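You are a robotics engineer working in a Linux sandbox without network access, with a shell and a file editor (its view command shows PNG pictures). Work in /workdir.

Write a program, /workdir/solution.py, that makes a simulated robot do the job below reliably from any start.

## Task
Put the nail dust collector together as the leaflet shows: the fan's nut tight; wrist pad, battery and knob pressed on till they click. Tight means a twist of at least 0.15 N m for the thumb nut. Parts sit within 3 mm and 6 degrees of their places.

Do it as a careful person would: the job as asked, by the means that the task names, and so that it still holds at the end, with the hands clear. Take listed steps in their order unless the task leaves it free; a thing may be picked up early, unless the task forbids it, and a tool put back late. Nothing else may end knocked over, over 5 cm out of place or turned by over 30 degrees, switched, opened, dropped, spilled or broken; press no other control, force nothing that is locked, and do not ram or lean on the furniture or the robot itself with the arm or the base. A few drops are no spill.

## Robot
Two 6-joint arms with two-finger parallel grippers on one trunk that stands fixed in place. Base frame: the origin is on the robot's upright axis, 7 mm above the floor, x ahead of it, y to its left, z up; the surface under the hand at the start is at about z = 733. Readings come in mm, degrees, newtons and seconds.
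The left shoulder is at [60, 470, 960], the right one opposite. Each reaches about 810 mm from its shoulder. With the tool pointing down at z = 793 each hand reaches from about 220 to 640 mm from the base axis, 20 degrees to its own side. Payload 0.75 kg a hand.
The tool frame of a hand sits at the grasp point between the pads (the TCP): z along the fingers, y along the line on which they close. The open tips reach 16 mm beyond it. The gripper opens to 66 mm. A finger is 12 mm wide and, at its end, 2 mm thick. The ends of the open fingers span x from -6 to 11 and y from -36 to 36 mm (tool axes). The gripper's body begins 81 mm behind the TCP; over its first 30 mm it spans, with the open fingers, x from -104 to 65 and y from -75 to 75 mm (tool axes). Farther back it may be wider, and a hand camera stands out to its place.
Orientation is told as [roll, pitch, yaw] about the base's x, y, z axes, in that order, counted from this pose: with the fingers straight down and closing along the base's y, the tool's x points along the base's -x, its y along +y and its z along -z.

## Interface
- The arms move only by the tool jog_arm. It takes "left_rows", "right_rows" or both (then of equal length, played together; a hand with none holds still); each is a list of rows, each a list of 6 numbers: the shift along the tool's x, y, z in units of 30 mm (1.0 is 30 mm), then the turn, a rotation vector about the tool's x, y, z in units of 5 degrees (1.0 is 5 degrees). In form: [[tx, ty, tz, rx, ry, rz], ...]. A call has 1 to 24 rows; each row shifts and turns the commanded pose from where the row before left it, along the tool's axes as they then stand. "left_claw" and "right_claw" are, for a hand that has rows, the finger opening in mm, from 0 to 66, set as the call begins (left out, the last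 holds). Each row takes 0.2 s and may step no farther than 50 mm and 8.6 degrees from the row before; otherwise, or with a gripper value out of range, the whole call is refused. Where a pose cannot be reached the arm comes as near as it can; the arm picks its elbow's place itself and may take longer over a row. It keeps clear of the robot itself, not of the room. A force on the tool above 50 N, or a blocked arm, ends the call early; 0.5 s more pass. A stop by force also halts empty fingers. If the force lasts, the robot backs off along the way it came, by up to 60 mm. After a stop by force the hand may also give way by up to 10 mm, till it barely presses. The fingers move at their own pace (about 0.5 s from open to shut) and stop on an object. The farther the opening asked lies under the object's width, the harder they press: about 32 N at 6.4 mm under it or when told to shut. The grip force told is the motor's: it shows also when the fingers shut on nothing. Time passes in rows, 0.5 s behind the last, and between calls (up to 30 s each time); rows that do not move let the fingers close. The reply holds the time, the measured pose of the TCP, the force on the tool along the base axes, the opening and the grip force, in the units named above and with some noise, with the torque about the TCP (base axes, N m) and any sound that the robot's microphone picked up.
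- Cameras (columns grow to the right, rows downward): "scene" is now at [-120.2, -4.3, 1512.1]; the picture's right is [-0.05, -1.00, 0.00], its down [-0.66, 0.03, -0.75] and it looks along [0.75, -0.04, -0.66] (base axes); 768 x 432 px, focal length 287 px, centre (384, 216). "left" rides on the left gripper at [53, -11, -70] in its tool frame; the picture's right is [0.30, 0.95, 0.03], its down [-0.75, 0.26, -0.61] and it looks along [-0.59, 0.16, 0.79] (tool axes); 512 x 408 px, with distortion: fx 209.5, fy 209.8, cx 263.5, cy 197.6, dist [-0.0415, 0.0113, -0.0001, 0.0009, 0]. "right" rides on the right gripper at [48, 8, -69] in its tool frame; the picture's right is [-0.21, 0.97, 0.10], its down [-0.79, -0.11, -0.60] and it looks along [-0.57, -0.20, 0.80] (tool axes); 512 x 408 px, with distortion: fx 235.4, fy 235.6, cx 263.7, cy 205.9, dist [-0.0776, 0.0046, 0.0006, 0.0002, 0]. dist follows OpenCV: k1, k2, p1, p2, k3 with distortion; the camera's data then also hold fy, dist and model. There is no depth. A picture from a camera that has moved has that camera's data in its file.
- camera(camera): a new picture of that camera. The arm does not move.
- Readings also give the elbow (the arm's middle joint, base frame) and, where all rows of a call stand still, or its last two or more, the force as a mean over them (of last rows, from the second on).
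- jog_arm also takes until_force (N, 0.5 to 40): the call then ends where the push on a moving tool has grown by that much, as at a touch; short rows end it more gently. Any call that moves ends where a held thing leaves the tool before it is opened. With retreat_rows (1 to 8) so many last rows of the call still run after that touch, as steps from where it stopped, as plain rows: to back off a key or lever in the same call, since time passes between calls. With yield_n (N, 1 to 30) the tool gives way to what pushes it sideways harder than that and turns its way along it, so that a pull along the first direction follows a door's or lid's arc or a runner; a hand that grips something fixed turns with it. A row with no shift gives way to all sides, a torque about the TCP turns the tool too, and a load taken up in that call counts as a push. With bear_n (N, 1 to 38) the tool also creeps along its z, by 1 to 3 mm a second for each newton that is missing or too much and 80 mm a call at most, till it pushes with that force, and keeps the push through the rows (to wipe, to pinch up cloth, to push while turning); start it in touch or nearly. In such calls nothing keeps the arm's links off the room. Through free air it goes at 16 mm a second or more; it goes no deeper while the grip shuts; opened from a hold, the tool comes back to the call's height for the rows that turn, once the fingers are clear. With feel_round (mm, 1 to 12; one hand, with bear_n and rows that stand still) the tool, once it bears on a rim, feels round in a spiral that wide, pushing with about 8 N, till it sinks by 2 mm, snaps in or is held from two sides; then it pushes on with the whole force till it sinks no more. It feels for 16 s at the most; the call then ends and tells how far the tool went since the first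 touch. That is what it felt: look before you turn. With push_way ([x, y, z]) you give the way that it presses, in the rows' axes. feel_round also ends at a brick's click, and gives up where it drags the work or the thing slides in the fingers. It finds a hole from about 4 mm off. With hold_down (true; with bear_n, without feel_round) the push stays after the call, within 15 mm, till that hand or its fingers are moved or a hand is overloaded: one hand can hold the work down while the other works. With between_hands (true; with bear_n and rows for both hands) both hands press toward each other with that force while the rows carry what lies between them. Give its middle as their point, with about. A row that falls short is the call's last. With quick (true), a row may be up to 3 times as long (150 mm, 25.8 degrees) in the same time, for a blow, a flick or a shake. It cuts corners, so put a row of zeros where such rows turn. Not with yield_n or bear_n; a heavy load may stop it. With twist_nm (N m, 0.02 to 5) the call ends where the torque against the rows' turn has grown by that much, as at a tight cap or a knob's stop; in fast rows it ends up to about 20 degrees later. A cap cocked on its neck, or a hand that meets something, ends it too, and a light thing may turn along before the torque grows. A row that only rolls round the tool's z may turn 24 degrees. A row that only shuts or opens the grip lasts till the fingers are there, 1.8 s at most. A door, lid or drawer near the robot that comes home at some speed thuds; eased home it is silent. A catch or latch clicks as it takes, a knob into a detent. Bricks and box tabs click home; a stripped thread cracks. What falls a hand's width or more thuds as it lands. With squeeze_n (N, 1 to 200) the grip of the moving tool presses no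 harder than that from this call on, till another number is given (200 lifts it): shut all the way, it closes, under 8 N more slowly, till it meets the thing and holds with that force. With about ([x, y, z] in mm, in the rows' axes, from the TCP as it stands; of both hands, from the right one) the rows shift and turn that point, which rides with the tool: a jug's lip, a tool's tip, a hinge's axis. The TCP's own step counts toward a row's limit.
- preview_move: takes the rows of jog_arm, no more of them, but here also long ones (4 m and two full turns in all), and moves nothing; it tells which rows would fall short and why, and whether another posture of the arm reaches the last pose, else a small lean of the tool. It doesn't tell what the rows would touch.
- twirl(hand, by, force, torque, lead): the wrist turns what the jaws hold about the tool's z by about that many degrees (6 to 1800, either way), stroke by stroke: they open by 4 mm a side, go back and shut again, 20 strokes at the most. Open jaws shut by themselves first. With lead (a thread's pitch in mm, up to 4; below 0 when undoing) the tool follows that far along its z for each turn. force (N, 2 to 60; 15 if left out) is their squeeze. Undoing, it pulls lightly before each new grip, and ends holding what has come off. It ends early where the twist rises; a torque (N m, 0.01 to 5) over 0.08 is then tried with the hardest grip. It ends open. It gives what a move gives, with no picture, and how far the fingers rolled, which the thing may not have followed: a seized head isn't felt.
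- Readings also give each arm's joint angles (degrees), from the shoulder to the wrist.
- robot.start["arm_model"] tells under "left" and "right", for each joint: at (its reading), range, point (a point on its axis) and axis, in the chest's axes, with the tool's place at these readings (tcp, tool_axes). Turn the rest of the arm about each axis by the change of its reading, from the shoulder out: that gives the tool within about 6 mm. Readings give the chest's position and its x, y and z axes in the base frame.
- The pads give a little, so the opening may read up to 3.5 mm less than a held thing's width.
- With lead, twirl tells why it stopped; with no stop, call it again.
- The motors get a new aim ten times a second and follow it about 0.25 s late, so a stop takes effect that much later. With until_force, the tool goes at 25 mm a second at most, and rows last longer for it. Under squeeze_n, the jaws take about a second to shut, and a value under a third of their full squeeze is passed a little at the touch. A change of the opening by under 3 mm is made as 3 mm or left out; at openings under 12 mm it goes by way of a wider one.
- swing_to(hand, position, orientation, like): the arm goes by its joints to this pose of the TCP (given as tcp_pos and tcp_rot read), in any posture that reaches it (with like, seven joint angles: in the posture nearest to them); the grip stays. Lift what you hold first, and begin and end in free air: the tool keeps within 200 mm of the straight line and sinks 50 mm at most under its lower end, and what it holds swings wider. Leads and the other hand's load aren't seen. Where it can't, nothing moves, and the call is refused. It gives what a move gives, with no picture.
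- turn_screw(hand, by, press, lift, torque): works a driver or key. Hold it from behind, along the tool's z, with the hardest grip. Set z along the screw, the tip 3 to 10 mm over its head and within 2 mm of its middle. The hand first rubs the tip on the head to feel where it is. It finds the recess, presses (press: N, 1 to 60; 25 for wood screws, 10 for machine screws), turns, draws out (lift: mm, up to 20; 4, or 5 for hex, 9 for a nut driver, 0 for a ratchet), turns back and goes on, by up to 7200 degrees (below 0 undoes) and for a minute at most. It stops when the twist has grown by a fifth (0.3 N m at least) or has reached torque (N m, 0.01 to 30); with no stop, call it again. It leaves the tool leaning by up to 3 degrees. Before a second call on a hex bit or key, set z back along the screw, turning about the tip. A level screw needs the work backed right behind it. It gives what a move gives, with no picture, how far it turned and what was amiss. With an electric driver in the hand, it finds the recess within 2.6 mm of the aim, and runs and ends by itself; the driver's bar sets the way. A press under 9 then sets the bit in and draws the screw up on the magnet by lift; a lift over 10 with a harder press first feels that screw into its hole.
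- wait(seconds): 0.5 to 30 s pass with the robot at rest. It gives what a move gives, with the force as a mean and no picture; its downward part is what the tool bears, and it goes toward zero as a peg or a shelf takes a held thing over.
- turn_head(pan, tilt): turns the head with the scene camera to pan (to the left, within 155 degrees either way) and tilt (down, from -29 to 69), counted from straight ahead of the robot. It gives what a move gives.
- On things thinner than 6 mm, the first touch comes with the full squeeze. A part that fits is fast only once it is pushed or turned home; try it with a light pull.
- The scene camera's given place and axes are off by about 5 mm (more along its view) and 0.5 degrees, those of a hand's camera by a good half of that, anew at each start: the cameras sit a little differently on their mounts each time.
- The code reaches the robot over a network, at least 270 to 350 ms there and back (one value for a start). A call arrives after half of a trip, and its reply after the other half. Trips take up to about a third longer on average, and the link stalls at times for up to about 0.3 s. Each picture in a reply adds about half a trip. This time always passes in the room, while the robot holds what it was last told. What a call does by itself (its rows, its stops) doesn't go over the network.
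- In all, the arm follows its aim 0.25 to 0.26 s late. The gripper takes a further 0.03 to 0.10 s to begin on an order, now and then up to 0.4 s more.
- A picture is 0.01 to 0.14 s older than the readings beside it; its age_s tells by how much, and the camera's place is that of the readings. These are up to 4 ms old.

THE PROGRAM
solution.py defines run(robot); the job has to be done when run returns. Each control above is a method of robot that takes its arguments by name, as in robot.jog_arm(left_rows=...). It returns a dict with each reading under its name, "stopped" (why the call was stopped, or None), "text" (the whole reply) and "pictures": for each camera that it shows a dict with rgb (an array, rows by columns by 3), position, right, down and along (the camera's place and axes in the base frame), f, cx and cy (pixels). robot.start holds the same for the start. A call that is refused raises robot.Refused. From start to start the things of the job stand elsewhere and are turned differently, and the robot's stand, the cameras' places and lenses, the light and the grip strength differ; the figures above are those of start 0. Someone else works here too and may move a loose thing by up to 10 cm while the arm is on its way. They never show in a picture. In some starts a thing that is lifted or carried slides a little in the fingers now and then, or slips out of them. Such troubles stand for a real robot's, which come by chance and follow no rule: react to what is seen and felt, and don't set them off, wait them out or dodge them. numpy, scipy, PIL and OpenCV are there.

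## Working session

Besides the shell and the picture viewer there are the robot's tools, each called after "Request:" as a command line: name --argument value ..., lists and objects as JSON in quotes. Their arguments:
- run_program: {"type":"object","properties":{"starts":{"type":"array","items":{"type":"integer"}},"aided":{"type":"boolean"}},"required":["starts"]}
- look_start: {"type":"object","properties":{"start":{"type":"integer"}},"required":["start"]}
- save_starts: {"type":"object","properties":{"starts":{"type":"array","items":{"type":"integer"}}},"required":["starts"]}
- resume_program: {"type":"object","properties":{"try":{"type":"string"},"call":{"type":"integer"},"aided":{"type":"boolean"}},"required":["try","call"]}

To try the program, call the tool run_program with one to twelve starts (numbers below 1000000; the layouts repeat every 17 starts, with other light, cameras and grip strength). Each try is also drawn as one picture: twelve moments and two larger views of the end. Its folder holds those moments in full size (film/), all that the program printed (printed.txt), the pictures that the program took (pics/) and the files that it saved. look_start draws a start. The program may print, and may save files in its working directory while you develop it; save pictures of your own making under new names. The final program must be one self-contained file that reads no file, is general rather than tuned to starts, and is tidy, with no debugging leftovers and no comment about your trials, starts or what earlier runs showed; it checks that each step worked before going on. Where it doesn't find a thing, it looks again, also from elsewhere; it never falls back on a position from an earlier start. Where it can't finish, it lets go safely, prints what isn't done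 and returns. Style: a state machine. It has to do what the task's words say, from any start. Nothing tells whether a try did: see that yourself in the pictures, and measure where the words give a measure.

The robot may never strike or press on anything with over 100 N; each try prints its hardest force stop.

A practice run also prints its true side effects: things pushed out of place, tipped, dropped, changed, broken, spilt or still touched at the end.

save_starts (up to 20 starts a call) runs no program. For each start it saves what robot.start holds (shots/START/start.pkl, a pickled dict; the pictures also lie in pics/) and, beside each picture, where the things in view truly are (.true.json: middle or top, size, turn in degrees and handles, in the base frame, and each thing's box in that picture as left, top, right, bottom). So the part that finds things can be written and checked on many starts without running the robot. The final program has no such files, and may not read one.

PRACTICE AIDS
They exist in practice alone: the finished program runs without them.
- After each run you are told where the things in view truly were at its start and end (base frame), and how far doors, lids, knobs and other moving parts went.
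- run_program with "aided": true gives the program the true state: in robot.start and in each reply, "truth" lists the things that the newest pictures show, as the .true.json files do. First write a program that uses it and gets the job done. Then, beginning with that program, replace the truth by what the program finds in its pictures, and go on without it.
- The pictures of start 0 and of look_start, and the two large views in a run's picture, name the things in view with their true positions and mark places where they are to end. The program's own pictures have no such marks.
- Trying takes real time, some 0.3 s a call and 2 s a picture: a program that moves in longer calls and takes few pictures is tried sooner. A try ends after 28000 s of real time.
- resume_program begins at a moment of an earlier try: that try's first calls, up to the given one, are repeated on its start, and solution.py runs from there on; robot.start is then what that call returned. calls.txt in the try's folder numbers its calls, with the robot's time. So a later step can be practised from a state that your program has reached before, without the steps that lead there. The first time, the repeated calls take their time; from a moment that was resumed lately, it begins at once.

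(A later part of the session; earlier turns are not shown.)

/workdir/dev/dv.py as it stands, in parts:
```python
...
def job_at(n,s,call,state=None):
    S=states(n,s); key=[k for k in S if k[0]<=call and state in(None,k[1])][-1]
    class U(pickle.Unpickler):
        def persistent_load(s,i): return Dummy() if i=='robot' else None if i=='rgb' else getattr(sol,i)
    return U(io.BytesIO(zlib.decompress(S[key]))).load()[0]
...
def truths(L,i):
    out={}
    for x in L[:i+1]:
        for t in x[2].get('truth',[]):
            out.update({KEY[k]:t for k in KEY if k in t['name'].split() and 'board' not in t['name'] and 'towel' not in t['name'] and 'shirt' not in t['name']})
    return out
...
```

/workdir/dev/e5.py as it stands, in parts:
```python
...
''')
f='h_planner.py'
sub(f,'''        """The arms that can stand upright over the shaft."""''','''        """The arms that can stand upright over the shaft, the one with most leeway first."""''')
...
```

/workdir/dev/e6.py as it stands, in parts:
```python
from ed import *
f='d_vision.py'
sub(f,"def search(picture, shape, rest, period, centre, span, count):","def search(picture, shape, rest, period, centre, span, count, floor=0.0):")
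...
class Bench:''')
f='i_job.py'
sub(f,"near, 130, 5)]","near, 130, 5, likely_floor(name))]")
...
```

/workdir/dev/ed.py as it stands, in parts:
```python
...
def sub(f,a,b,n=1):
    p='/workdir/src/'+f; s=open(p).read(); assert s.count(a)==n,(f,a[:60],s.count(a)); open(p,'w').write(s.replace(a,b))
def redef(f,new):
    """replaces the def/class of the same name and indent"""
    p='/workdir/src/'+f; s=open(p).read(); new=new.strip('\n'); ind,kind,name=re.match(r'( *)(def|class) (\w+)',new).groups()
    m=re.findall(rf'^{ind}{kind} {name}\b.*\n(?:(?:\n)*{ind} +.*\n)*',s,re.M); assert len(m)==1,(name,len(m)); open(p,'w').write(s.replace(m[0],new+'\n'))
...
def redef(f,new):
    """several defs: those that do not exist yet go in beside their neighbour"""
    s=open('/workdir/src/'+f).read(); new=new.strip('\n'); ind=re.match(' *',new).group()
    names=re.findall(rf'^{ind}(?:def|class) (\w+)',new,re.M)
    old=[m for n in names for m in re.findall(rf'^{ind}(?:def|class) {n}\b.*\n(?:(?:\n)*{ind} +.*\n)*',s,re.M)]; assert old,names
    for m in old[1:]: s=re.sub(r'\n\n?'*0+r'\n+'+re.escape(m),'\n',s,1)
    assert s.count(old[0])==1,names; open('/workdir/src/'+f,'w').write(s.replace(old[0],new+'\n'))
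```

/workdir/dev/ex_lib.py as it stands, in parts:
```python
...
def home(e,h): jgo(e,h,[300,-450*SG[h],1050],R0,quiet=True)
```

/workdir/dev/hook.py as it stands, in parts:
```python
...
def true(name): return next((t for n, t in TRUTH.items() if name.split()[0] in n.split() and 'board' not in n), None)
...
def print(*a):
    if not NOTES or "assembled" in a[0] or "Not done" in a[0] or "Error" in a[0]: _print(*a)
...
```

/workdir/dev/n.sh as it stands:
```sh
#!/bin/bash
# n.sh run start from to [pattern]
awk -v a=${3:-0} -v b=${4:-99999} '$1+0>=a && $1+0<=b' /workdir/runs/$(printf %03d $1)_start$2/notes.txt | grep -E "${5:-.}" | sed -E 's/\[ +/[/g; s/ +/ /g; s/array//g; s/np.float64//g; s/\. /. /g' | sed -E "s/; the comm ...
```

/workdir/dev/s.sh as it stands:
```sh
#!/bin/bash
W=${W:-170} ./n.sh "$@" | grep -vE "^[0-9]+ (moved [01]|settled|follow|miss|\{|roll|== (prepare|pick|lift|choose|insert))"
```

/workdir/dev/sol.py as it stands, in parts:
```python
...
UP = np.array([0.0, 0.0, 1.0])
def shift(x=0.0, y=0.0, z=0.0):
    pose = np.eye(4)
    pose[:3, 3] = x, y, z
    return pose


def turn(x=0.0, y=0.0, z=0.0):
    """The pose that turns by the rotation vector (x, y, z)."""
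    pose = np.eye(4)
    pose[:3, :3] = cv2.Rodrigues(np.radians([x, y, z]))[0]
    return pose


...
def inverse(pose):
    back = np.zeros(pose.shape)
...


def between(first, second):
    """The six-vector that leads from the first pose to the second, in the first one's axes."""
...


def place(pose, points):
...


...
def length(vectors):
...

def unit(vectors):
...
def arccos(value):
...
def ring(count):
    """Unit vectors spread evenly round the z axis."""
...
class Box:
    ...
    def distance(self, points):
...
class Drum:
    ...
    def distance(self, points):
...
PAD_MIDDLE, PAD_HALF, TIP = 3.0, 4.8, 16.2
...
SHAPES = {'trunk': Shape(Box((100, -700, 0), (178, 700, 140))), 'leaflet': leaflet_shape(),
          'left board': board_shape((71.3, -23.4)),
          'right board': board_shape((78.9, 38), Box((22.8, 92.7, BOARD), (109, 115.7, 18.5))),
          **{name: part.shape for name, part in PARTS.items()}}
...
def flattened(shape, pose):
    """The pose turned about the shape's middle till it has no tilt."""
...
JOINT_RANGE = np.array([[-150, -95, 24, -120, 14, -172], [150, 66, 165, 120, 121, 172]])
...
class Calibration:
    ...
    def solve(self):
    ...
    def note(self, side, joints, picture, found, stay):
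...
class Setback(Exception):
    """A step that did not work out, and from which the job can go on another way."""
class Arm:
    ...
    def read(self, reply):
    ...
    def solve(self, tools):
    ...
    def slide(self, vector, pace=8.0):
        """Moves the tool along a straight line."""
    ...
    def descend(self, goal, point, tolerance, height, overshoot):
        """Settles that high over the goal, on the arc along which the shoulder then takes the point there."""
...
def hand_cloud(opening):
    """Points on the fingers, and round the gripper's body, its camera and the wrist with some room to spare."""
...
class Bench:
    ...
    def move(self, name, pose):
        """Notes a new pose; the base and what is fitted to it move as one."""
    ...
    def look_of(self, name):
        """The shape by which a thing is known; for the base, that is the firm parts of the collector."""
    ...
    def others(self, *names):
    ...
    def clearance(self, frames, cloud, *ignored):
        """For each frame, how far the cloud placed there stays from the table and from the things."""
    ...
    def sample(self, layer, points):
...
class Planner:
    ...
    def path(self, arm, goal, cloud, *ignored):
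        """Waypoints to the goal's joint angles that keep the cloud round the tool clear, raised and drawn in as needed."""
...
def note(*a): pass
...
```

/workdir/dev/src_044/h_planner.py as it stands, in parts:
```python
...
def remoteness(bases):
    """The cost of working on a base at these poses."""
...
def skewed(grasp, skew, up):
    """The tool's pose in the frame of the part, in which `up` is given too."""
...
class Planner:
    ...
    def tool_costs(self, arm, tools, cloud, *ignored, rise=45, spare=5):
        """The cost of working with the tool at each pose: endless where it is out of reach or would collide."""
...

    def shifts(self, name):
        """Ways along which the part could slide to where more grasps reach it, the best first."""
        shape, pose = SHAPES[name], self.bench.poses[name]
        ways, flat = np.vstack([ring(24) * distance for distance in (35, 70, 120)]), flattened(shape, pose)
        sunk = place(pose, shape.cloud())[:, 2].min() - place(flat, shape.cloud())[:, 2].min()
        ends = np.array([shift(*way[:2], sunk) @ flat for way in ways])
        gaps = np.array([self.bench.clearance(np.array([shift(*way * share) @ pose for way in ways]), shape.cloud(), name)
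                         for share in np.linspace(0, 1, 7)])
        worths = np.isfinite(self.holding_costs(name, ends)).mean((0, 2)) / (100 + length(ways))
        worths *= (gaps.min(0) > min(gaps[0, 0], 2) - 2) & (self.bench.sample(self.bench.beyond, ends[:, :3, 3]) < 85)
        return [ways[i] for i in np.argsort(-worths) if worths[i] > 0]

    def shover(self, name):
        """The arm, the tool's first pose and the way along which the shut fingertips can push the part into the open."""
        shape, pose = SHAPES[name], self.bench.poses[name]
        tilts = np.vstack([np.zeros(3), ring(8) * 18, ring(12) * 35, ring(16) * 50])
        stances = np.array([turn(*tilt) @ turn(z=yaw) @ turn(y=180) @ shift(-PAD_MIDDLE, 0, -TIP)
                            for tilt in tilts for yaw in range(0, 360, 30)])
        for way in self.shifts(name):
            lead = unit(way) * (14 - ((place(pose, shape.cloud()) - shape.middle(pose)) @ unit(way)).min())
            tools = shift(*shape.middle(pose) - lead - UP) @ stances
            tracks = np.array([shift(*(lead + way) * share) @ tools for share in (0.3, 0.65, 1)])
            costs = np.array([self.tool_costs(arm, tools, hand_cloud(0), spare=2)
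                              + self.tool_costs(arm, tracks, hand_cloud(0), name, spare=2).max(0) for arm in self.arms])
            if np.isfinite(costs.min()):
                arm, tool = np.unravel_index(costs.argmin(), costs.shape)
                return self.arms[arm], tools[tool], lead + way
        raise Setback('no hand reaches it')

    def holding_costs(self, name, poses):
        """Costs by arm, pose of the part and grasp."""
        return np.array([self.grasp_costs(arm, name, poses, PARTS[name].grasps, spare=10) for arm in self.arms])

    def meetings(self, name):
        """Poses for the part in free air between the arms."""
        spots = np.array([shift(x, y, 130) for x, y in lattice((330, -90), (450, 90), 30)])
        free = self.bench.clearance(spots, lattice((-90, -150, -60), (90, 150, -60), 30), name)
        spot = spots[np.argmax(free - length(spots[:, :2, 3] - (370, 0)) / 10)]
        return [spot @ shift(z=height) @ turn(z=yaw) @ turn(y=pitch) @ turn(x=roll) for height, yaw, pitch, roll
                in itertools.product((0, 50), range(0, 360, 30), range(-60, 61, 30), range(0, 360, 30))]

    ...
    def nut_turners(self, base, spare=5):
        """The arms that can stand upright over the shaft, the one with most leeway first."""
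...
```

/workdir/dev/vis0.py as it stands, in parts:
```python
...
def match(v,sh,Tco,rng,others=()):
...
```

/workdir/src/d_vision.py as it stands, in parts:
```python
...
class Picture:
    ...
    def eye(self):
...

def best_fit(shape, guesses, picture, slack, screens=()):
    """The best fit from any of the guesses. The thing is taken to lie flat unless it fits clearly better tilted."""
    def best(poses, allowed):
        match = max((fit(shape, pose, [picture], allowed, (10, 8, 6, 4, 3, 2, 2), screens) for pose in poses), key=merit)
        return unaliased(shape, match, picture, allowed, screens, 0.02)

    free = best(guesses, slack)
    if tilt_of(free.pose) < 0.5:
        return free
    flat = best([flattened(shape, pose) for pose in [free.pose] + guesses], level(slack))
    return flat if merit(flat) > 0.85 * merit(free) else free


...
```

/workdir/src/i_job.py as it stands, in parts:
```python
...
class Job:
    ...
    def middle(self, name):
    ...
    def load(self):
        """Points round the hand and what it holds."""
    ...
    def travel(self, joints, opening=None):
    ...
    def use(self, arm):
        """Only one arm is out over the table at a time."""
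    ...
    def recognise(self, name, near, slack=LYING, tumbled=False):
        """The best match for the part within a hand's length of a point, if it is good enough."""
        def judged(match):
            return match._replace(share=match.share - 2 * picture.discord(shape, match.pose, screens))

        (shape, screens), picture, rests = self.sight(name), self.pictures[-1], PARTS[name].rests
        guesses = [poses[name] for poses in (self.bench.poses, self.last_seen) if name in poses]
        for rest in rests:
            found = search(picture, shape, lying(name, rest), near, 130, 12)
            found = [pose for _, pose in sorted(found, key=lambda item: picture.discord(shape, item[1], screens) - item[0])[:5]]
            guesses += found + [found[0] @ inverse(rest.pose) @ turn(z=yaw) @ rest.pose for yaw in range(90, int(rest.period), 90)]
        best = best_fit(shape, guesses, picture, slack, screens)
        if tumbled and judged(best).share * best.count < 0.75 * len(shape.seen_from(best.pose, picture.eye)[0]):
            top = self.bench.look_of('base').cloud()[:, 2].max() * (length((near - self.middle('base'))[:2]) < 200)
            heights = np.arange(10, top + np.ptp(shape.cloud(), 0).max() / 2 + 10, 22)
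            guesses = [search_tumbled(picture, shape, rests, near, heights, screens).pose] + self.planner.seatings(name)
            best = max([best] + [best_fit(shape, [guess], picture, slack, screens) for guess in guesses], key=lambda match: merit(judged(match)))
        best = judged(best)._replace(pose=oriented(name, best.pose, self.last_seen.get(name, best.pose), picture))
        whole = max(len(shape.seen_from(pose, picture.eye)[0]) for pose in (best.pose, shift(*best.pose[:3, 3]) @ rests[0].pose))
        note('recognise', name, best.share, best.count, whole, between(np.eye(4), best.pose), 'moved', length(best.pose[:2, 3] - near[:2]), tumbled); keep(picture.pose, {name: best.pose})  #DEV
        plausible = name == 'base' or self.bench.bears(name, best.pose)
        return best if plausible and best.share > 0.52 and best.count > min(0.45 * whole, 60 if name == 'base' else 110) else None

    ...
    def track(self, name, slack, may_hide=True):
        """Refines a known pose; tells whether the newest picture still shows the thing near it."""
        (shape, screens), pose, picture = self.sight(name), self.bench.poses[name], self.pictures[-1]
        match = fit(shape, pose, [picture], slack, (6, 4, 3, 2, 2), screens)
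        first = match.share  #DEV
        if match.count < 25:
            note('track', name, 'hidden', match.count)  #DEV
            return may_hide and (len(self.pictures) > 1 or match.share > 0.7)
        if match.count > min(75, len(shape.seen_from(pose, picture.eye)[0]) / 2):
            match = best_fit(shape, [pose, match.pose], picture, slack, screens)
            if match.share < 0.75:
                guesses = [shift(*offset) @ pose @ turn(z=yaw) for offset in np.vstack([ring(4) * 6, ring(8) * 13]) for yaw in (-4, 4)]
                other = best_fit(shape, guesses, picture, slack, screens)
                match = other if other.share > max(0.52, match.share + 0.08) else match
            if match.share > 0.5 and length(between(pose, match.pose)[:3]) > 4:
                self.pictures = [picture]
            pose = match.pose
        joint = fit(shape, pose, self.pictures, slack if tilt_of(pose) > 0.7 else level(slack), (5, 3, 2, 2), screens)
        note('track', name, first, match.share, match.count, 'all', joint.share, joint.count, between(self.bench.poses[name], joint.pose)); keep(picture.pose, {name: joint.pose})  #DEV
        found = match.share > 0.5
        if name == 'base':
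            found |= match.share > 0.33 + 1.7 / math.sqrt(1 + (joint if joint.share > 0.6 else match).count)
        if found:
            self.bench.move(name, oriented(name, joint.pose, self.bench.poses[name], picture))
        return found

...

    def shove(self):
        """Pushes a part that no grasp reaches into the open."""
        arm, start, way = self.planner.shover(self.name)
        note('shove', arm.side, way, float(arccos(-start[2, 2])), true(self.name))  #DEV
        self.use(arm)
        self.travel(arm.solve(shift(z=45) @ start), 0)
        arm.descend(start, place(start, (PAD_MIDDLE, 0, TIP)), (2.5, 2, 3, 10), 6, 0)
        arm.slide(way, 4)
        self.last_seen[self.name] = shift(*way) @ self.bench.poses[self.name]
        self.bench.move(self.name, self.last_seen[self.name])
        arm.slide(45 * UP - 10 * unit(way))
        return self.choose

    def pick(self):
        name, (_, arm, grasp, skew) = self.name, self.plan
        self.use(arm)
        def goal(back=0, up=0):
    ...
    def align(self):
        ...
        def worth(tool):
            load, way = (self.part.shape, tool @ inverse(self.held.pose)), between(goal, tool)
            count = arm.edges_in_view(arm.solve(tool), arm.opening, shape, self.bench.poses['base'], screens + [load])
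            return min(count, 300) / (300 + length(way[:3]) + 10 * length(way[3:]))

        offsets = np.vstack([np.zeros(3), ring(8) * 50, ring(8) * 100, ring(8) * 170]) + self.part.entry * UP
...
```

```bash
cd /workdir/dev; for s in 115 117 111 104 109; do echo "--- $s"; grep -E "DROPPED|SETBACK|shove" ../runs/045_start$s/notes.txt | grep -v "test drop" | cut -c1-150 | head -14; done; python - <<'E'
import cv2,glob,numpy as np
ims=[]
for s in (115,117,111,104):
    f=sorted(glob.glob(f'/workdir/runs/045_start{s}/pics/*scene.png'))[-1]; im=cv2.imread(f)[100:400,200:570]; im=cv2.resize(im,None,fx=1.7,fy=1.7,interpolation=cv2.INTER_CUBIC); cv2.putText(im,str(s),(5,20),0,.7,(0,0,255),2); ims.append(im)
cv2.imwrite('/workdir/pics/a.png',np.vstack([np.hstack(ims[:2]),np.hstack(ims[2:])]))
E
```

```text
--- 115
268 SETBACK it does not go in
288 SETBACK it does not go in
306 SETBACK it does not go in
324 SETBACK it does not go in
529 DROPPED pad 59.89 ('TRUE', array([133.8, -11.9,  38.1]), -159.0, 98)
547 SETBACK it is not where it was
570 SETBACK it is not where it was
594 SETBACK it is not where it was
611 SETBACK it is not where it was
675 SETBACK not found
749 SETBACK it is not where it was
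--- 117
122 DROPPED nut 83.05 ('TRUE', array([-120. ,   16.6,    6.1]), 25.0, 0)
343 DROPPED yellow filter 86.93 ('TRUE', array([-84.4, -58.7, 102.5]), 179.0, 0)
515 DROPPED battery 72.88 ('TRUE', array([ 78.3, -98.5,  11.3]), 90.0, 91)
524 == shove battery left
524 SETBACK no hand reaches it
533 == shove battery left
533 SETBACK no hand reaches it
547 == shove battery left
547 SETBACK no hand reaches it
556 == shove battery left
556 SETBACK no hand reaches it
569 SETBACK something is in the way
578 == shove battery left
578 SETBACK no hand reaches it
--- 111
89 DROPPED nut 60.56 ('TRUE', array([-63.6, -69.2,  29.7]), -118.0, 90)
137 SETBACK it is not on its seat
202 SETBACK it is not in the fingers
430 DROPPED yellow filter 81.93 ('TRUE', array([147.6,  48.8,  28.7]), 12.0, 21)
537 DROPPED pad 87.60 ('TRUE', array([160.1, -25.2,  13.9]), -133.0, 90)
550 SETBACK no clear path
588 SETBACK no clear path
618 SETBACK no clear path
640 SETBACK no clear path
665 SETBACK no clear path
678 SETBACK no clear path
--- 104
118 DROPPED nut 67.20 ('TRUE', array([-117. ,  177.9,   12.8]), -75.0, 180)
337 DROPPED yellow filter 90.98 ('TRUE', array([-45.5, 162.6,  10.8]), 9.0, 177)
383 SETBACK it is not on its seat
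451 SETBACK it is not on its seat
471 SETBACK it is not where it was
492 SETBACK it is not where it was
559 SETBACK not found
--- 109
94 DROPPED nut 84.99 ('TRUE', array([-55. ,  95.1,   6.2]), 105.0, 0)
413 DROPPED pad 76.57 ('TRUE', array([  66.5,   29.2, -752.3]), -10.0, 90)
482 SETBACK not found
499 == shove pad right
499 SETBACK no hand reaches it
569 SETBACK not found
639 SETBACK not found
654 == shove pad left
654 SETBACK no hand reaches it
718 SETBACK not found
```

View /workdir/pics/a.png

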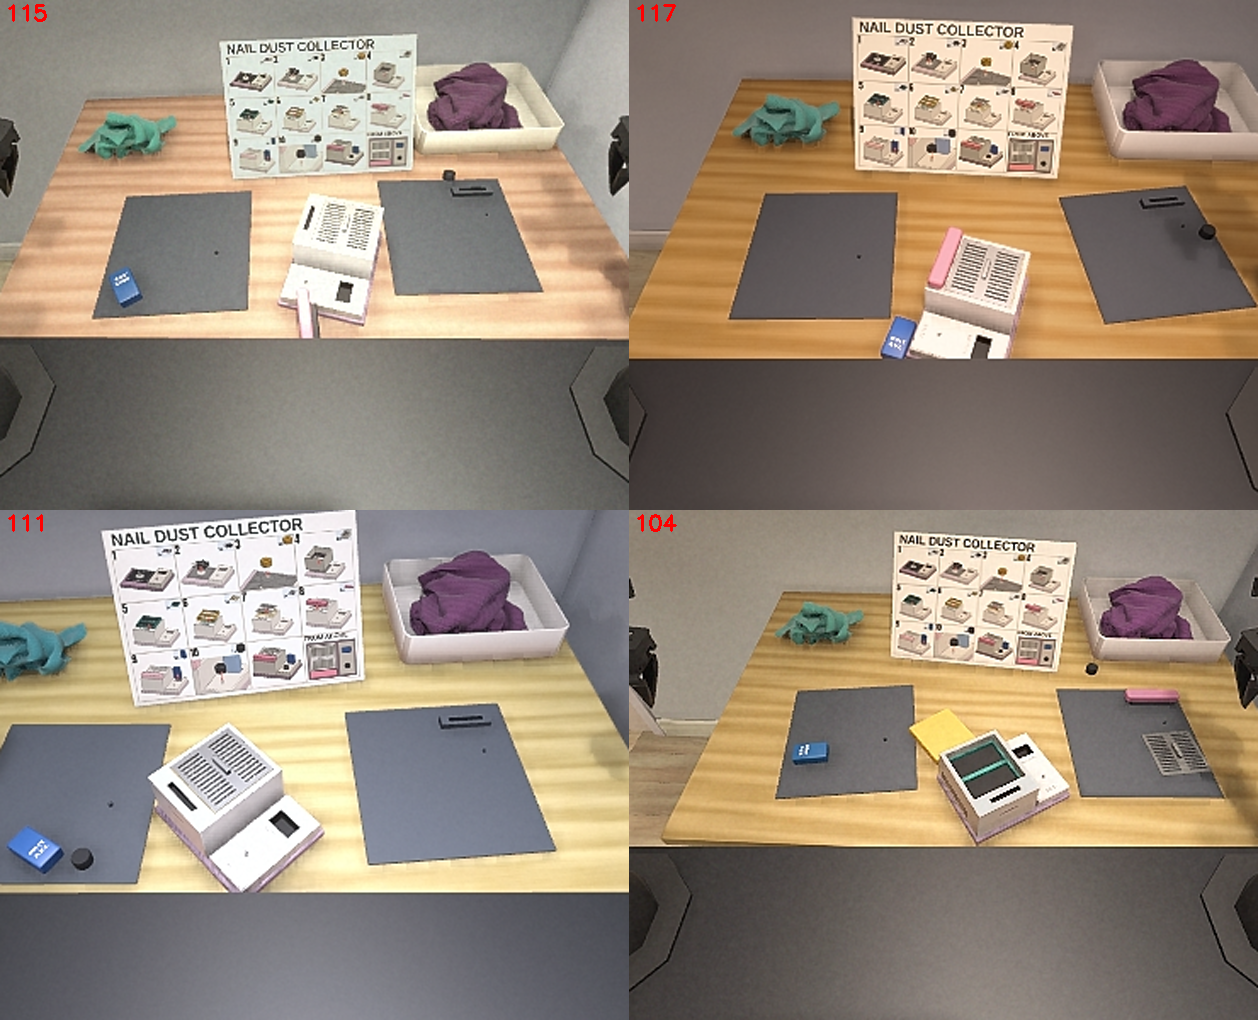

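```bash
cd /workdir/dev; cat > q5.py <<'E'
import glob,re,os
n=0
for d in sorted(glob.glob('/workdir/runs/0[34]*_start*')):
    if not os.path.exists(d+'/notes.txt'): continue
    T=open(d+'/notes.txt').read().split('\n')
    if not any('== survey' in l for l in T[:3]): continue
    n+=1; res=open(d+'/printed.txt').read().strip().split('\n')[-1][:30]; forced=any('DROPPED' in l for l in T)
    for k,l in enumerate(T):
        w=l.split()
        if len(w)>2 and w[1]=='==' and w[2]!='recover': st=w[2]; nm=w[3]
        if 'SETBACK' in l and ('not in the fingers' in l or 'left' in l and 'held' in l or 'slipped' in l) and st!='pick':
            nxt=[x for x in T[k:k+40] if 'recognise' in x][:1]
            print(d[14:],'F'*forced,nm,st,l[:50],'|',res,'|',nxt and nxt[0].split('[')[1].split(']')[0].replace('  ',' '))
print(n)
E
python q5.py
```

```text
032_start1  nut lift 140 SETBACK stopped in row 9 (left hand): the held | battery: no grasp reaches it | 418.6 452.  1.  -0.  -0.  -0. 
032_start3  battery set_down 453 SETBACK stopped in row 12 (left hand): the hel | battery: stopped in row 12 (le | 415.1 90.1 12.3 -74.5 60.4 -60.4
033_start12  teal insert 331 SETBACK stopped in row 7 (right hand): the hel | Not done: teal filter, yellow  |  371.5 -254.4  6.8  -0.  -0.  73. 
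033_start13  yellow insert 370 SETBACK stopped in row 6 (right hand): the hel | Not done: yellow filter, grill |  534.8 -215.7  6.7  0.  -0. -173.1
034_start15 F teal set_down 441 SETBACK stopped in row 24 (right hand): the he | Not done: teal filter, yellow  | 438.1 -63.6  4.5  5.4  5.  83.5
038_start52  yellow insert 325 SETBACK stopped in row 4 (right hand): the hel | The collector is assembled. | 362.1 23.  88.4 -0.  0. -62.7
038_start58  yellow align 325 SETBACK stopped in row 9 (right hand): the hel | The collector is assembled. |  403.5 -378.8  5.8  -0.1  -0.4 103.6
039_start72  grille align 465 SETBACK stopped in row 21 (right hand): the he | Not done: grille, pad, battery | 551.5  5.  5.1  0.  0. 146.2
039_start77  teal align 295 SETBACK stopped in row 6 (right hand): the hel | The collector is assembled. |  342.9 -134.3  5.9  -0.  -0.  89.2
039_start84  nut lift 136 SETBACK stopped in row 13 (right hand): the he | The collector is assembled. |  441.3 -445.1  3.7  0.  -0.  -0.1
040_start90  grille lift 348 SETBACK stopped in row 13 (right hand): the he | The collector is assembled. |  539.6 -375.2  4.6  -0.  -0.  140.5
040_start90  battery lift 468 SETBACK stopped in row 12 (right hand): the he | The collector is assembled. | 336.5 -17.7 10.7 -86.8 28.2 -28.2
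041_start98  battery lift 581 SETBACK stopped in row 11 (left hand): the hel | The collector is assembled. | 290.2 346.1 15.7 -83.  41.3 -41.3
043_start103  nut lift 138 SETBACK stopped in row 9 (left hand): the held | The collector is assembled. | 419.1 452.6 -10.7  0.  0.  0.2
043_start103  grille lift 393 SETBACK stopped in row 11 (right hand): the he | The collector is assembled. |  541.4 -222.2  5.5  0.1  -0.1 148. 
044_start116  yellow align 292 SETBACK stopped in row 14 (right hand): the he | The collector is assembled. |  508.9 -146.6  19.9  18.7  20.9  97.7
045_start111 F nut insert 202 SETBACK it is not in the fingers | Not done: pad, battery, knob,  | 381. 127.7 52.  0.  0.  34.4
045_start112 F duct lift 382 SETBACK stopped in row 10 (left hand): the hel | The collector is assembled. | 556.3 165.9  5.9  0.  -0.  90.1
045_start112 F pad lift 678 SETBACK stopped in row 9 (left hand): the held | The collector is assembled. |  311.5 198.6  29.6 -131.1 -120.5  3. 
73
```

```bash
cd /workdir/dev; W=140 ./s.sh 45 115 240 290 | grep -vE "near|host|view"; W=140 ./n.sh 45 115 529 572 | grep -vE "near|host|view|==|follow"
```

```text
240 recognise duct 0.76 361 394 [483.8 374.8 4.6 -0.2 0.2 105.3] moved 13.84 False
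242 recognise duct 0.77 320 360 [483.2 375. 4.4 0.1 0.2 105.4] moved 0.62 False
242 reconsider 0.76 0.76
242 track duct 0.77 0.77 320 all 0.77 683 [0.2 0.5 0 0.2 -0.2 0.1]
242 plan 1.26 left tilt 10.19 skew (0, 0) at [56.5 -8.7 69.3]
245 track duct 0.88 0.92 140 all 0.92 140 [-0.2 13.8 -0.4 0 0.2 0.1]
249 track duct 0.87 0.89 123 all 0.90 123 [0.1 14.4 0 -0.1 -0.1 0 ]
251 track duct 0.82 0.80 141 all 0.88 263 [0.4 -0.1 0.2 -0.2 -0.2 -0.2]
254 hold kept 0.80 0.80 116 [0.4 0.1 0.1 0 0 -0.1] w 7.80
254 == carry duct left
254 == align duct left
257 hold kept 0.72 0.72 117 [0.1 0 -0.1 0.1 0 0 ] w 7.80
257 track base 0.88 0.89 137 all 0.88 137 [0.6 -0.9 0.1 0 0 -0.2]
260 hold kept 0.74 0.74 116 [0 0 -0.1 0 0 0 ] w 7.80
260 track base 0.93 0.93 81 all 0.90 218 [-0.2 0 0 0 0 0.1]
265 leant [56 -66 0] [-1.8 2. 5.7 -0.3 -0.3 0 ] [-2.2 4.5 6.5]
266 entered [-2.5 2.6 11.7 2.8 3.3 0.1] [0.6 -1.6 4.1] (T([-38.1, -4.5, 69.3]), -180.0, 5)
267 sink [-2.6 3.2 12.5 0.8 0.9 -0.3] [-3. 5.7 4.4] (T([-40.5, -3.1, 70.3]), -180.0, 2)
268 hold kept 0.77 0.77 116 [-0.2 0 0.9 -0.2 -0.1 0 ] w 7.80
268 sunk [-2.8 3.3 13.6 0.8 1.1 -0.3] (T([-40.5, -3.1, 70.3]), -180.0, 2)
268 SETBACK it does not go in
268 == recover duct left
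273 == carry duct left
273 == align duct left
276 hold kept 0.73 0.73 116 [0.2 0 -0.7 0.1 0 0 ] w 7.80
276 track base 0.94 0.94 116 all 0.94 116 [0.3 -0.1 0 0 0 -0.1]
279 hold kept 0.77 0.77 116 [0 0 -0.1 0 0 0 ] w 7.80
279 track base 1.00 1.00 71 all 0.97 187 [-0.1 0.2 0 0 0 0.1]
285 leant [56 -66 0] [-2.4 2.8 5. -0.2 -0.8 0.5] [-4.4 6.4 5.8]
286 entered [-1. 1.3 11.3 2.5 2.3 0.6] [-3.5 5.5 3.7] (T([-37.7, -6.4, 69.3]), -180.0, 4)
287 sink [-3.3 2.8 12.1 0.6 0.7 0.1] [-4.9 6.8 5.5] (T([-41.4, -3.3, 70.3]), -180.0, 2)
288 hold kept 0.76 0.76 119 [-0.2 0 1.4 -0.2 -0.1 0 ] w 7.80
288 sunk [-3.5 2.9 13.8 0.7 1. 0.1] (T([-41.4, -3.3, 70.3]), -180.0, 2)
288 SETBACK it does not go in
288 == recover duct left
529 DROPPED pad 59.89 (T([133.8, -11.9, 38.1]), -159.0, 98)
529 SETBACK test drop
536 recognise pad 0.77 71 78 [331.3 -13.1 66.5 5.5 6.7 75.4] moved 74.51 True
538 recognise pad 0.00 0 85 [417.6 12.9 83.3 0 0 166.5] moved 411.78 True
540 recognise pad 0.70 85 100 [246.1 -7. 28. -40.8 109.3 111.5] moved 117.13 True
542 recognise pad 0.28 66 66 [203.3 -37. 6.5 0 0 90.4] moved 132.40 False
542 reconsider 0.50 None
542 track pad 0.12 0.59 44 all 0.56 44 [4.3 -10 0.3 -7.8 -1.8 0.7]
542 relay inf Counter({'table': 629, 'air': 136, 'seat': 2})
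542 plan 48.47 left tilt 90.00 skew (14, -48) at [47.3 11.4 21.5]
547 track pad 0.00 0.00 40 all 0.00 40 [0 0 0 0 0 0.]
547 SETBACK it is not where it was
556 recognise pad 0.53 68 86 [240.7 -7.5 35.9 -29. 117.6 121.2] moved 101.38 True
558 recognise pad 0.64 86 86 [242.3 -7.6 33.6 -32.1 119.4 114.2] moved 29.90 True
560 recognise pad 0.52 85 85 [241.3 -7.8 37.2 -29.4 122.3 112.3] moved 16.32 False
560 reconsider 0.58 None
560 track pad 0.52 0.54 85 all 0.54 85 [-0.8 4.8 0 3.1 -0.5 1.6]
560 relay inf Counter({'table': 605, 'air': 136, 'seat': 2})
560 plan 18.06 right tilt 6.94 skew (0, 0) at [-49.3 9.8 21.5]
565 track pad 0.47 0.52 75 all 0.49 74 [-1. 1.4 0.8 -0.9 -0.1 1. ]
565 miss [0.9 -1.5 -22.3 0.7 -1.1 0.1]
567 moved 111111 [-1.7 -0.1 -0.2 0.2 0 0 ]
568 moved 001110 [0.4 -0.2 -2.5 0.3 -0.3 0.2]
569 moved 001110 [0 0.8 -0.2 0.3 -0.2 -0.1]
569 settled 3 [0 0.8 -0.2 0.3 -0.2 -0.1]
570 track pad 0.45 0.49 70 all 0.51 142 [0 -0.3 0 -0.1 -0.4 0.9]
570 SETBACK it is not where it was
```

```bash
cd /workdir/dev; cat > p.py <<'E'
from ed import *
sub('i_job.py',"""        found = match.share > 0.5
        if name == 'base':
            found |= match.share > 0.33 + 1.7 / math.sqrt(1 + (joint if joint.share > 0.6 else match).count)
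""","""        enough = min(0.5, 0.33 + 1.7 / math.sqrt(match.count + 1)) if name == 'base' else 0.5
        found = match.share > enough or len(self.pictures) > 1 and match.share > 0.38 and joint.share > 0.48
""")
sub('d_vision.py',"def best_fit(shape, guesses, picture, slack, screens=()):","def best_fit(shape, guesses, picture, slack, screens=(), alias_margin=0.1):")
sub('d_vision.py',"allowed, screens, 0.02)","allowed, screens, alias_margin)")
sub('i_job.py',"best = best_fit(shape, guesses, picture, slack, screens)\n        if tumbled","best = best_fit(shape, guesses, picture, slack, screens, 0.02)\n        if tumbled")
sub('i_job.py',"[best_fit(shape, [guess], picture, slack, screens) for guess in guesses]","[best_fit(shape, [guess], picture, slack, screens, 0.02) for guess in guesses]")
E
python p.py; python build.py; W=150 ./n.sh 45 111 537 592 | grep -vE "near|host|view|==|follow" | head -30; python - <<'E'
from dv import *
for s,i,n in ((111,550,'pad'),(117,524,'battery')):
    L=load(45,s); print(truths(L,i)[n]); J=job_at(45,s,i); print(between(np.eye(4),J.bench.poses[n]),J.middle(n))
E
python mm.py 45 111:546 111:550 117:524 109:425
```

```text
537 DROPPED pad 87.60 (T([160.1, -25.2, 13.9]), -133.0, 90)
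537 SETBACK test drop
542 path 15 15 35 -6.61
544 recognise pad 0.00 0 66 [313.5 173.3 83.3 0 0 -136.1] moved 528.33 True
546 recognise pad 0.60 87 87 [184.7 13.3 34.8 111.8 104.8 40.7] moved 119.61 True
548 recognise pad 0.78 83 83 [177.1 15.1 12.5 69.1 69.5 69.5] moved 80.36 True
550 recognise pad 0.67 86 86 [176.8 15.1 10.8 69.5 68.9 68.9] moved 16.58 False
550 reconsider 0.70 0.73
550 track pad 0.63 0.79 72 all 0.71 169 [-0.1 -1.6 -0.5 -0.6 -0.4 1.2]
550 relay inf Counter({'table': 595, 'air': 116, 'seat': 2})
550 plan 41.87 right tilt 41.18 skew (-21, 36) at [-47.3 11.4 21.5]
550 path 15 15 35 -29.21
550 SETBACK no clear path
558 recognise pad 0.42 61 66 [194.5 50.1 126.3 37. -40 133.6] moved 35.13 True
560 recognise pad 0.47 46 66 [315.3 173.7 77.4 0 0 -136.2] moved 71.89 True
562 recognise pad 0.44 100 100 [199.3 19.5 40.9 -125.1 -119.5 26.3] moved 7.91 True
564 recognise pad 0.00 0 86 [355.1 260.5 22.4 121.2 70 0 ] moved 27.98 True
566 recognise pad 0.60 37 66 [245.8 55.2 2.8 0.4 0.1 133.7] moved 38.64 False
568 recognise pad -0.04 29 66 [460.3 140.2 1.7 -0.1 0.1 133.5] moved 142.63 False
570 recognise pad 0.45 35 100 [263.3 178. 34.7 161.5 64.5 4.3] moved 104.94 False
572 recognise pad 0.50 22 100 [286.2 170.5 34.4 167.1 66.9 0 ] moved 34.91 False
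575 recognise pad 0.42 33 66 [355.1 -550.3 2.9 0.3 0 4. ] moved 106.24 False
577 recognise pad -0.17 58 66 [337.4 -333.3 2.9 -0.4 -0.2 4. ] moved 65.68 False
579 recognise pad 0.58 40 85 [289.9 39.6 16.6 84.5 -36.2 -35.9] moved 133.04 False
581 recognise pad 0.45 32 87 [431.7 193.6 14.3 43. 99.8 99.8] moved 152.32 False
583 recognise pad 0.50 33 66 [397.5 201.5 2.9 -0.1 0.1 133.6] moved 103.39 False
583 path 15 15 35 -5.11
587 recognise pad 0.00 0 85 [176.6 15. 13.5 69.8 68.1 70.3] moved 457.99 False
588 path 15 15 35 -27.69
588 SETBACK no clear path
{'name': 'pink wrist pad', 'centre': [191.0, 19.0, 755.0], 'size': [117.0, 27.0, 32.0], 'yaw': 91.0, 'tilt': 90, 'foot_top_z': [741.0, 768.0]}
[176.61  15.03  13.46  69.75  68.14  70.32] [192.81  14.99  13.63]
{'name': 'blue battery pack', 'centre': [248.0, 61.0, 747.0], 'size': [38.0, 23.0, 66.0], 'yaw': -108.0, 'tilt': 91, 'foot_top_z': [735.0, 759.0]}
[273.77  56.07  12.19 -76.91 -55.78  55.76] [241.4   66.66  12.18]
```

View /workdir/pics/a.png

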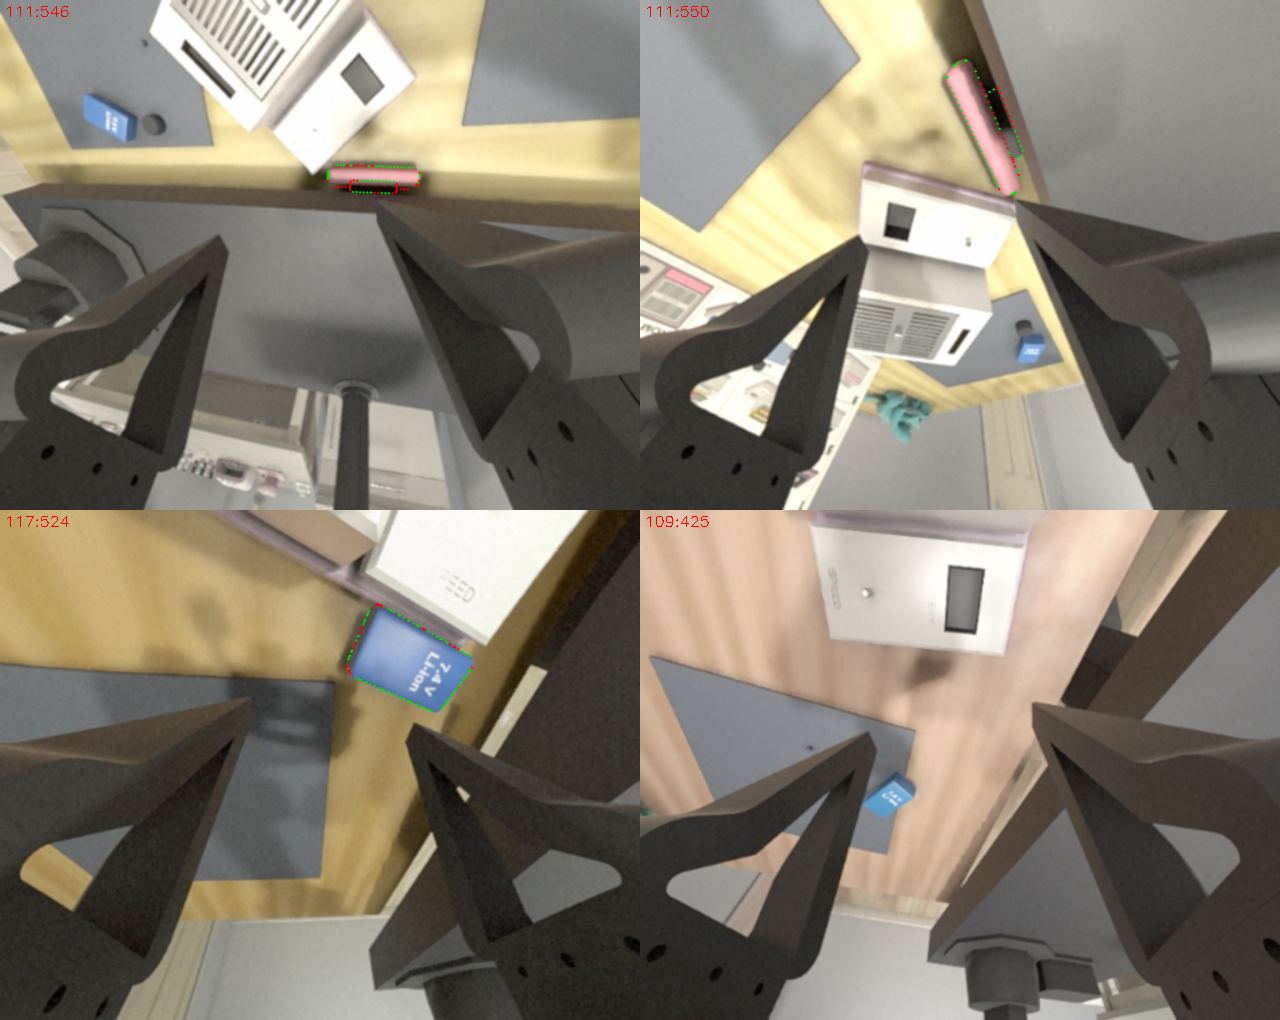

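```bash
cd /workdir/dev; cat > p.py <<'E'
from ed import *
redef('h_planner.py','''
    def shifts(self, name):
        """What could slide along which way so that more grasps reach the part, the best first: the part or the collector."""
        def worth(mover, way):
            start, cloud = bench.poses[mover], bench.look_of(mover).cloud()
            track = np.array([shift(*way * share) @ start for share in np.linspace(0, 1, 7)])
            gaps = bench.clearance(track, cloud, *bench.fitted if mover == 'base' else [name])
            if gaps.min() < min(gaps[0], 2) - 2 or bench.sample(bench.beyond, track[-1, :3, 3]) > 85:
                return 0.0
            if mover == name:
                return np.isfinite(self.holding_costs(name, [shift(*way) @ fallen])).mean() / (100 + length(way))
            bench.move('base', track[-1])
            reached = np.isfinite(self.holding_costs(name, [fallen])).mean() * bool(self.nut_turners(track[-1], 0))
            bench.move('base', start)
            return reached / (200 + 2 * length(way) + 100 * remoteness(track[-1]))

        bench, shape, pose = self.bench, SHAPES[name], self.bench.poses[name]
        flat = flattened(shape, pose)
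        fallen = shift(z=place(pose, shape.cloud())[:, 2].min() - place(flat, shape.cloud())[:, 2].min()) @ flat
        ways = np.vstack([ring(24) * distance for distance in (30, 65, 120)])
        options = [(worth(mover, way), mover, way) for mover in {name, 'base'} for way in ways]
        return [option[1:] for option in sorted(options, key=lambda option: -option[0]) if option[0] > 0]

    def shover(self, name):
        """What to push with the shut fingertips to get at the part, with which arm, from which pose, and along which way."""
        tilts = np.vstack([np.zeros(3), ring(8) * 18, ring(12) * 35, ring(16) * 50])
        stances = np.array([turn(*tilt) @ turn(z=yaw) @ turn(y=180) @ shift(-PAD_MIDDLE, 0, -TIP)
                            for tilt in tilts for yaw in range(0, 360, 30)])
        for mover, way in self.shifts(name):
            shape, pose = SHAPES[mover], self.bench.poses[mover]
            middle, pushed = (place(pose, 11 * UP), self.bench.fitted) if mover == 'base' else (shape.middle(pose), [name])
            leads = np.outer(np.arange(150, 0, -2), unit(way))
            lead = leads[np.argmax(shape.distance(place(inverse(pose), middle - leads)) < 14)]
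            tools = shift(*middle - lead - UP) @ stances
            tracks = np.array([shift(*(14 * unit(way) + way) * share) @ tools for share in (0.3, 0.65, 1)])
            costs = np.array([self.tool_costs(arm, tools, hand_cloud(0), spare=2)
                              + self.tool_costs(arm, tracks, hand_cloud(0), *pushed, spare=2).max(0) for arm in self.arms])
            if np.isfinite(costs.min()):
                arm, tool = np.unravel_index(costs.argmin(), costs.shape)
                return mover, self.arms[arm], tools[tool], way
        raise Setback('no hand reaches it')
''')
redef('i_job.py','''
    def shove(self):
        """Pushes a part that no grasp reaches into the open, or the collector away from it."""
        mover, arm, start, way = self.planner.shover(self.name)
        note('shove', mover, arm.side, way, float(arccos(-start[2, 2])), true(mover))  #DEV
        self.use(arm)
        self.travel(arm.solve(shift(z=45) @ start), 0)
        arm.descend(start, place(start, (PAD_MIDDLE, 0, TIP)), (2.5, 2, 3, 10), 6, 0)
        arm.slide(way + 14 * unit(way), 4)
        self.bench.move(mover, shift(*way) @ self.bench.poses[mover])
        self.last_seen[mover] = self.bench.poses[mover]
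        arm.slide(45 * UP - 10 * unit(way))
        note('shoved', arm.force, true(mover))  #DEV
        return self.choose
''')
redef('h_planner.py','''
    def route(self, arm, start, goal, cloud, *ignored):
        """Waypoints between two sets of joint angles, raised and drawn in as needed, and the room that they have to spare."""
        lift, tuck, best = np.array([0, -1, 0, 0, 1, 0]), np.array([0, -1, 1.8, 0, -0.8, 0]), (-np.inf, None)
        for first, last, middle in sorted(itertools.product((0, 4, 9, 15), (0, 4, 9, 15), (0, 15, 35)), key=sum):
            corners = [start + lift * first, (start + goal + lift * (first + last)) / 2 + tuck * middle, goal + lift * last]
            corners = [np.clip(joints, *JOINT_RANGE) for joints in corners] + [goal]
            track = np.vstack([np.linspace(a, b, int(np.abs((b - a) / (2, 2, 3, 6, 6, 9)).max()) + 2)
                               for a, b in zip([start] + corners, corners)])
            tools = np.array([arm.calibration.tool(arm.side, joints) for joints in track])
            gaps = self.bench.clearance(tools, cloud, *ignored)
            away = [length((tools - end)[:, :3, 3]) + 40 * length((tools - end)[:, :3, 0]) for end in tools[[0, -1]]]
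            wanted = np.minimum(32, np.minimum(gaps[0] + 0.4 * away[0], gaps[-1] + 0.4 * away[1]) - 3)
            best = max(best, ((gaps - wanted).min(), corners), key=lambda option: option[0])
            if best[0] >= 0:
                break
        return best

    def path(self, arm, goal, cloud, *ignored):
        """Waypoints to the goal's joint angles that keep the cloud round the tool clear, if need be by way of home."""
        spare, waypoints = self.route(arm, arm.joints, goal, cloud, *ignored)
        note('path', spare) if spare < 0 else None  #DEV
        if spare < -15:
            (first, back), (second, out) = (self.route(arm, *ends, cloud, *ignored) for ends in ((arm.joints, arm.home), (arm.home, goal)))
            note('path via home', first, second)  #DEV
            spare, waypoints = max((spare, waypoints), (min(first, second), back + out), key=lambda option: option[0])
        if spare < -22:
            raise Setback('no clear path')
        return waypoints
''')
sub('i_job.py',"""            return min(count, 300) / (300 + length(way[:3]) + 10 * length(way[3:]))
""","""            near_edge = max(min(goal[0, 3], 320) - tool[0, 3], 0)
            return min(count, 300) / (300 + length(way[:3]) + 10 * length(way[3:]) + 4 * near_edge)
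""")
E
python p.py; python build.py; cat > q3.py <<'E'
from dv import *
import time
sol.keep=lambda *a:None
sol.note=lambda *a:print('   ',*[np.round(x,2) if isinstance(x,(float,np.ndarray)) else x for x in a])
J=job_at(45,117,524,'shove'); t=time.time()
print([(m,np.round(w).tolist()) for m,w in J.planner.shifts('battery')][:12],time.time()-t)
try: m,a,T,w=J.planner.shover('battery'); print(m,a.side,T,w,time.time()-t)
except Setback as e: print(e)
J=job_at(45,111,550,'pick'); _,arm,grasp,skew=J.plan; print(arm.side,J.arm.side)
P=J.bench.poses['pad']; tool=P@skewed(grasp,skew,P[2,:3]); g=arm.solve(shift(z=25)@tool@shift(z=-25)); print(arm.joints,g,arm.home)
try: J.planner.path(arm,g,hand_cloud(66))
except Setback as e: print(e)
E
python q3.py
```

```text
[('battery', [0.0, 65.0, 0.0]), ('battery', [0.0, 120.0, 0.0]), ('base', [-0.0, -65.0, 0.0]), ('base', [-0.0, -120.0, 0.0]), ('base', [31.0, -116.0, 0.0]), ('base', [60.0, -104.0, 0.0]), ('base', [120.0, 0.0, 0.0]), ('base', [116.0, -31.0, 0.0]), ('base', [104.0, -60.0, 0.0]), ('base', [85.0, -85.0, 0.0]), ('base', [56.0, -33.0, 0.0]), ('base', [46.0, -46.0, 0.0])] 0.9425899982452393
base left [[ -0.87   0.41  -0.29 294.2 ]
 [  0.5    0.71  -0.5   50.96]
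 [ -0.    -0.57  -0.82  23.27]
 [  0.     0.     0.     1.  ]] [ -0. -65.   0.] 2.471039295196533
right right
[67.97 28.04 79.15  5.43 68.02 -0.07] [  50.79   41.57   88.45   51.55   70.8  -101.01] [  4.76 -22.35 114.34  -0.    88.01   4.76]
    path -29.21
    path via home 1.3 -3.19
```

```bash
cd /workdir/dev; cat > p.py <<'E'
from ed import *
sub('h_planner.py',"""            gaps = bench.clearance(track, cloud, *bench.fitted if mover == 'base' else [name])
            if gaps.min() < min(gaps[0], 2) - 2 or bench.sample(bench.beyond, track[-1, :3, 3]) > 85:
""","""            gaps = np.array([[other.distance(place(inverse(at) @ frame, cloud)).min()
                              for other, at in bench.others(*bench.fitted if mover == 'base' else [name])] for frame in track])
            if (gaps < np.minimum(gaps[0], 2) - 2).any() or bench.sample(bench.beyond, track[-1, :3, 3]) > 85:
""")
sub('h_planner.py',"bench.poses[mover], bench.look_of(mover).cloud()","bench.poses[mover], SHAPES[mover].cloud()")
E
python p.py; python build.py; python q3.py; ./res.sh 045_start117 524 shove
```

```text
[('battery', [0.0, 65.0, 0.0]), ('battery', [0.0, 120.0, 0.0]), ('base', [-0.0, -65.0, 0.0]), ('base', [104.0, -60.0, 0.0]), ('base', [85.0, -85.0, 0.0]), ('base', [56.0, -33.0, 0.0]), ('base', [46.0, -46.0, 0.0]), ('base', [33.0, -56.0, 0.0])] 1.672719955444336
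base left [[ -0.87   0.41  -0.29 294.2 ]
 [  0.5    0.71  -0.5   50.96]
 [ -0.    -0.57  -0.82  23.27]
 [  0.     0.     0.     1.  ]] [ -0. -65.   0.] 4.100569486618042
right right
[67.97 28.04 79.15  5.43 68.02 -0.07] [  50.79   41.57   88.45   51.55   70.8  -101.01] [  4.76 -22.35 114.34  -0.    88.01   4.76]
    path -29.21
    path via home 1.3 -3.19
ok
```

Request:
resume_program --try "045_start117" --call 524 --aided true

```text
start 117: the program ran to its end; ended at 2661 s after 405 calls; force stops 0; side effects: none; picture: runs/046_start117/film.png
truly, at the start (base frame, mm): dust collector base middle [458.0, -110.0, 762.0], turned -177.0 degrees; black fan rotor middle [457.0, 124.0, 751.0], turned -11.0 degrees; white fan duct middle [498.0, 362.0, 778.0], turned 75.0 degrees; teal carbon filter middle [480.0, -308.0, 749.0], turned -173.0 degrees; yellow pleated filter middle [375.0, -499.0, 749.0], turned -20.0 degrees; metal grille middle [297.0, -367.0, 749.0], turned -93.0 degrees; thumb nut middle [374.0, 65.0, 742.0], turned -171.0 degrees; pink wrist pad middle [542.0, -441.0, 759.0], turned 97.0 degrees; blue battery pack middle [327.0, 288.0, 753.0], turned 33.0 degrees; black speed knob middle [464.0, -503.0, 750.0], turned -168.0 degrees; duct board middle [430.0, 214.0, 743.0], turned -90.0 degrees
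truly, at the end (base frame, mm): dust collector base middle [287.0, -123.0, 762.0], turned 164.0 degrees; white fan duct middle [323.0, -134.0, 790.0], turned 164.0 degrees; yellow pleated filter middle [320.0, -145.0, 817.0], turned -16.0 degrees; metal grille middle [320.0, -145.0, 832.0], turned -16.0 degrees; pink wrist pad middle [339.0, -81.0, 833.0], turned 164.0 degrees; blue battery pack middle [216.0, -137.0, 787.0], turned -17.0 degrees; black speed knob middle [288.0, 25.0, 745.0], turned -10.0 degrees; filter board middle [435.0, -390.0, 745.0], turned -83.0 degrees; duct board middle [429.0, 213.0, 743.0], turned -89.0 degrees
Not done: knob, grille
```

```bash
cd /workdir/dev; grep -E "shove|SETBACK|plan |set down|== (check|press|let_go)" ../runs/046_start117/notes.txt | cut -c1-150 | head -50
```

```text
0 == shove battery left
0 shove base left [ -0. -65.   0.] 35.00 {'name': 'dust collector base', 'centre': [291.0, -54.0, 762.0], 'size': [203.0, 154.0, 52.0], 'yaw': 162.0, 
7 shoved [ 2.9 -4.6 -3.1] {'name': 'dust collector base', 'centre': [288.0, -116.0, 762.0], 'size': [203.0, 154.0, 52.0], 'yaw': 163.0, 'tilt': 0, 'fo
17 plan 17.01 left tilt 20.00 skew (0, 0) at [ 0.  -7.6 12. ]
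68 == check battery right
77 plan 47.92 right tilt 0.00 skew (0, 0) at [ 2.6  1.5 21.2]
91 set down [270.  30.   0.   0.   0.  60.]
108 plan 48.13 left tilt 0.15 skew (0, 0) at [ 0.   3.  21.2]
120 set down [285.  30.   0.   0.   0.   0.]
134 plan 47.98 left tilt 0.00 skew (0, 0) at [ 3.   0.  21.2]
148 set down [285.  30.   0.   0.   0.   0.]
154 SETBACK something is in the way
158 set down [285.  30.   0.   0.   0.   0.]
176 plan 48.45 left tilt 20.00 skew (0, 0) at [ 0.2  0.6 22.9]
187 set down [285.  30.   0.   0.   0.   0.]
197 == check duct left
208 plan 48.69 left tilt 19.74 skew (0, 0) at [ 0.6  0.2 22.9]
219 set down [285.  30.   0.   0.   0.   0.]
234 plan 49.63 left tilt 40.02 skew (0, 0) at [ 3.   3.  22.4]
244 set down [285.  30.   0.   0.   0.  20.]
258 plan 49.80 left tilt 10.00 skew (7, 0) at [ 0.3 -1.1 22.3]
268 set down [300.  15.   0.   0.   0.  20.]
282 plan 49.94 left tilt 15.00 skew (0, 0) at [ 2.8  4.8 21.1]
291 set down [285.  30.   0.   0.   0.  20.]
301 == check duct left
312 plan 50.41 left tilt 0.01 skew (7, -12) at [ 2.9  0.8 21.2]
322 set down [285.  30.   0.   0.   0.  60.]
336 plan 51.12 left tilt 0.01 skew (0, 0) at [ 3.   0.  21.2]
345 set down [285.  30.   0.   0.   0.   0.]
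360 plan 51.53 left tilt 20.00 skew (0, 0) at [ 0.2  0.6 22.9]
371 set down [285.  30.   0.   0.   0.   0.]
385 plan 51.58 left tilt 20.00 skew (-7, 12) at [ 0.6 -0.3 22.9]
395 set down [285.  30.   0.   0.   0.  40.]
```

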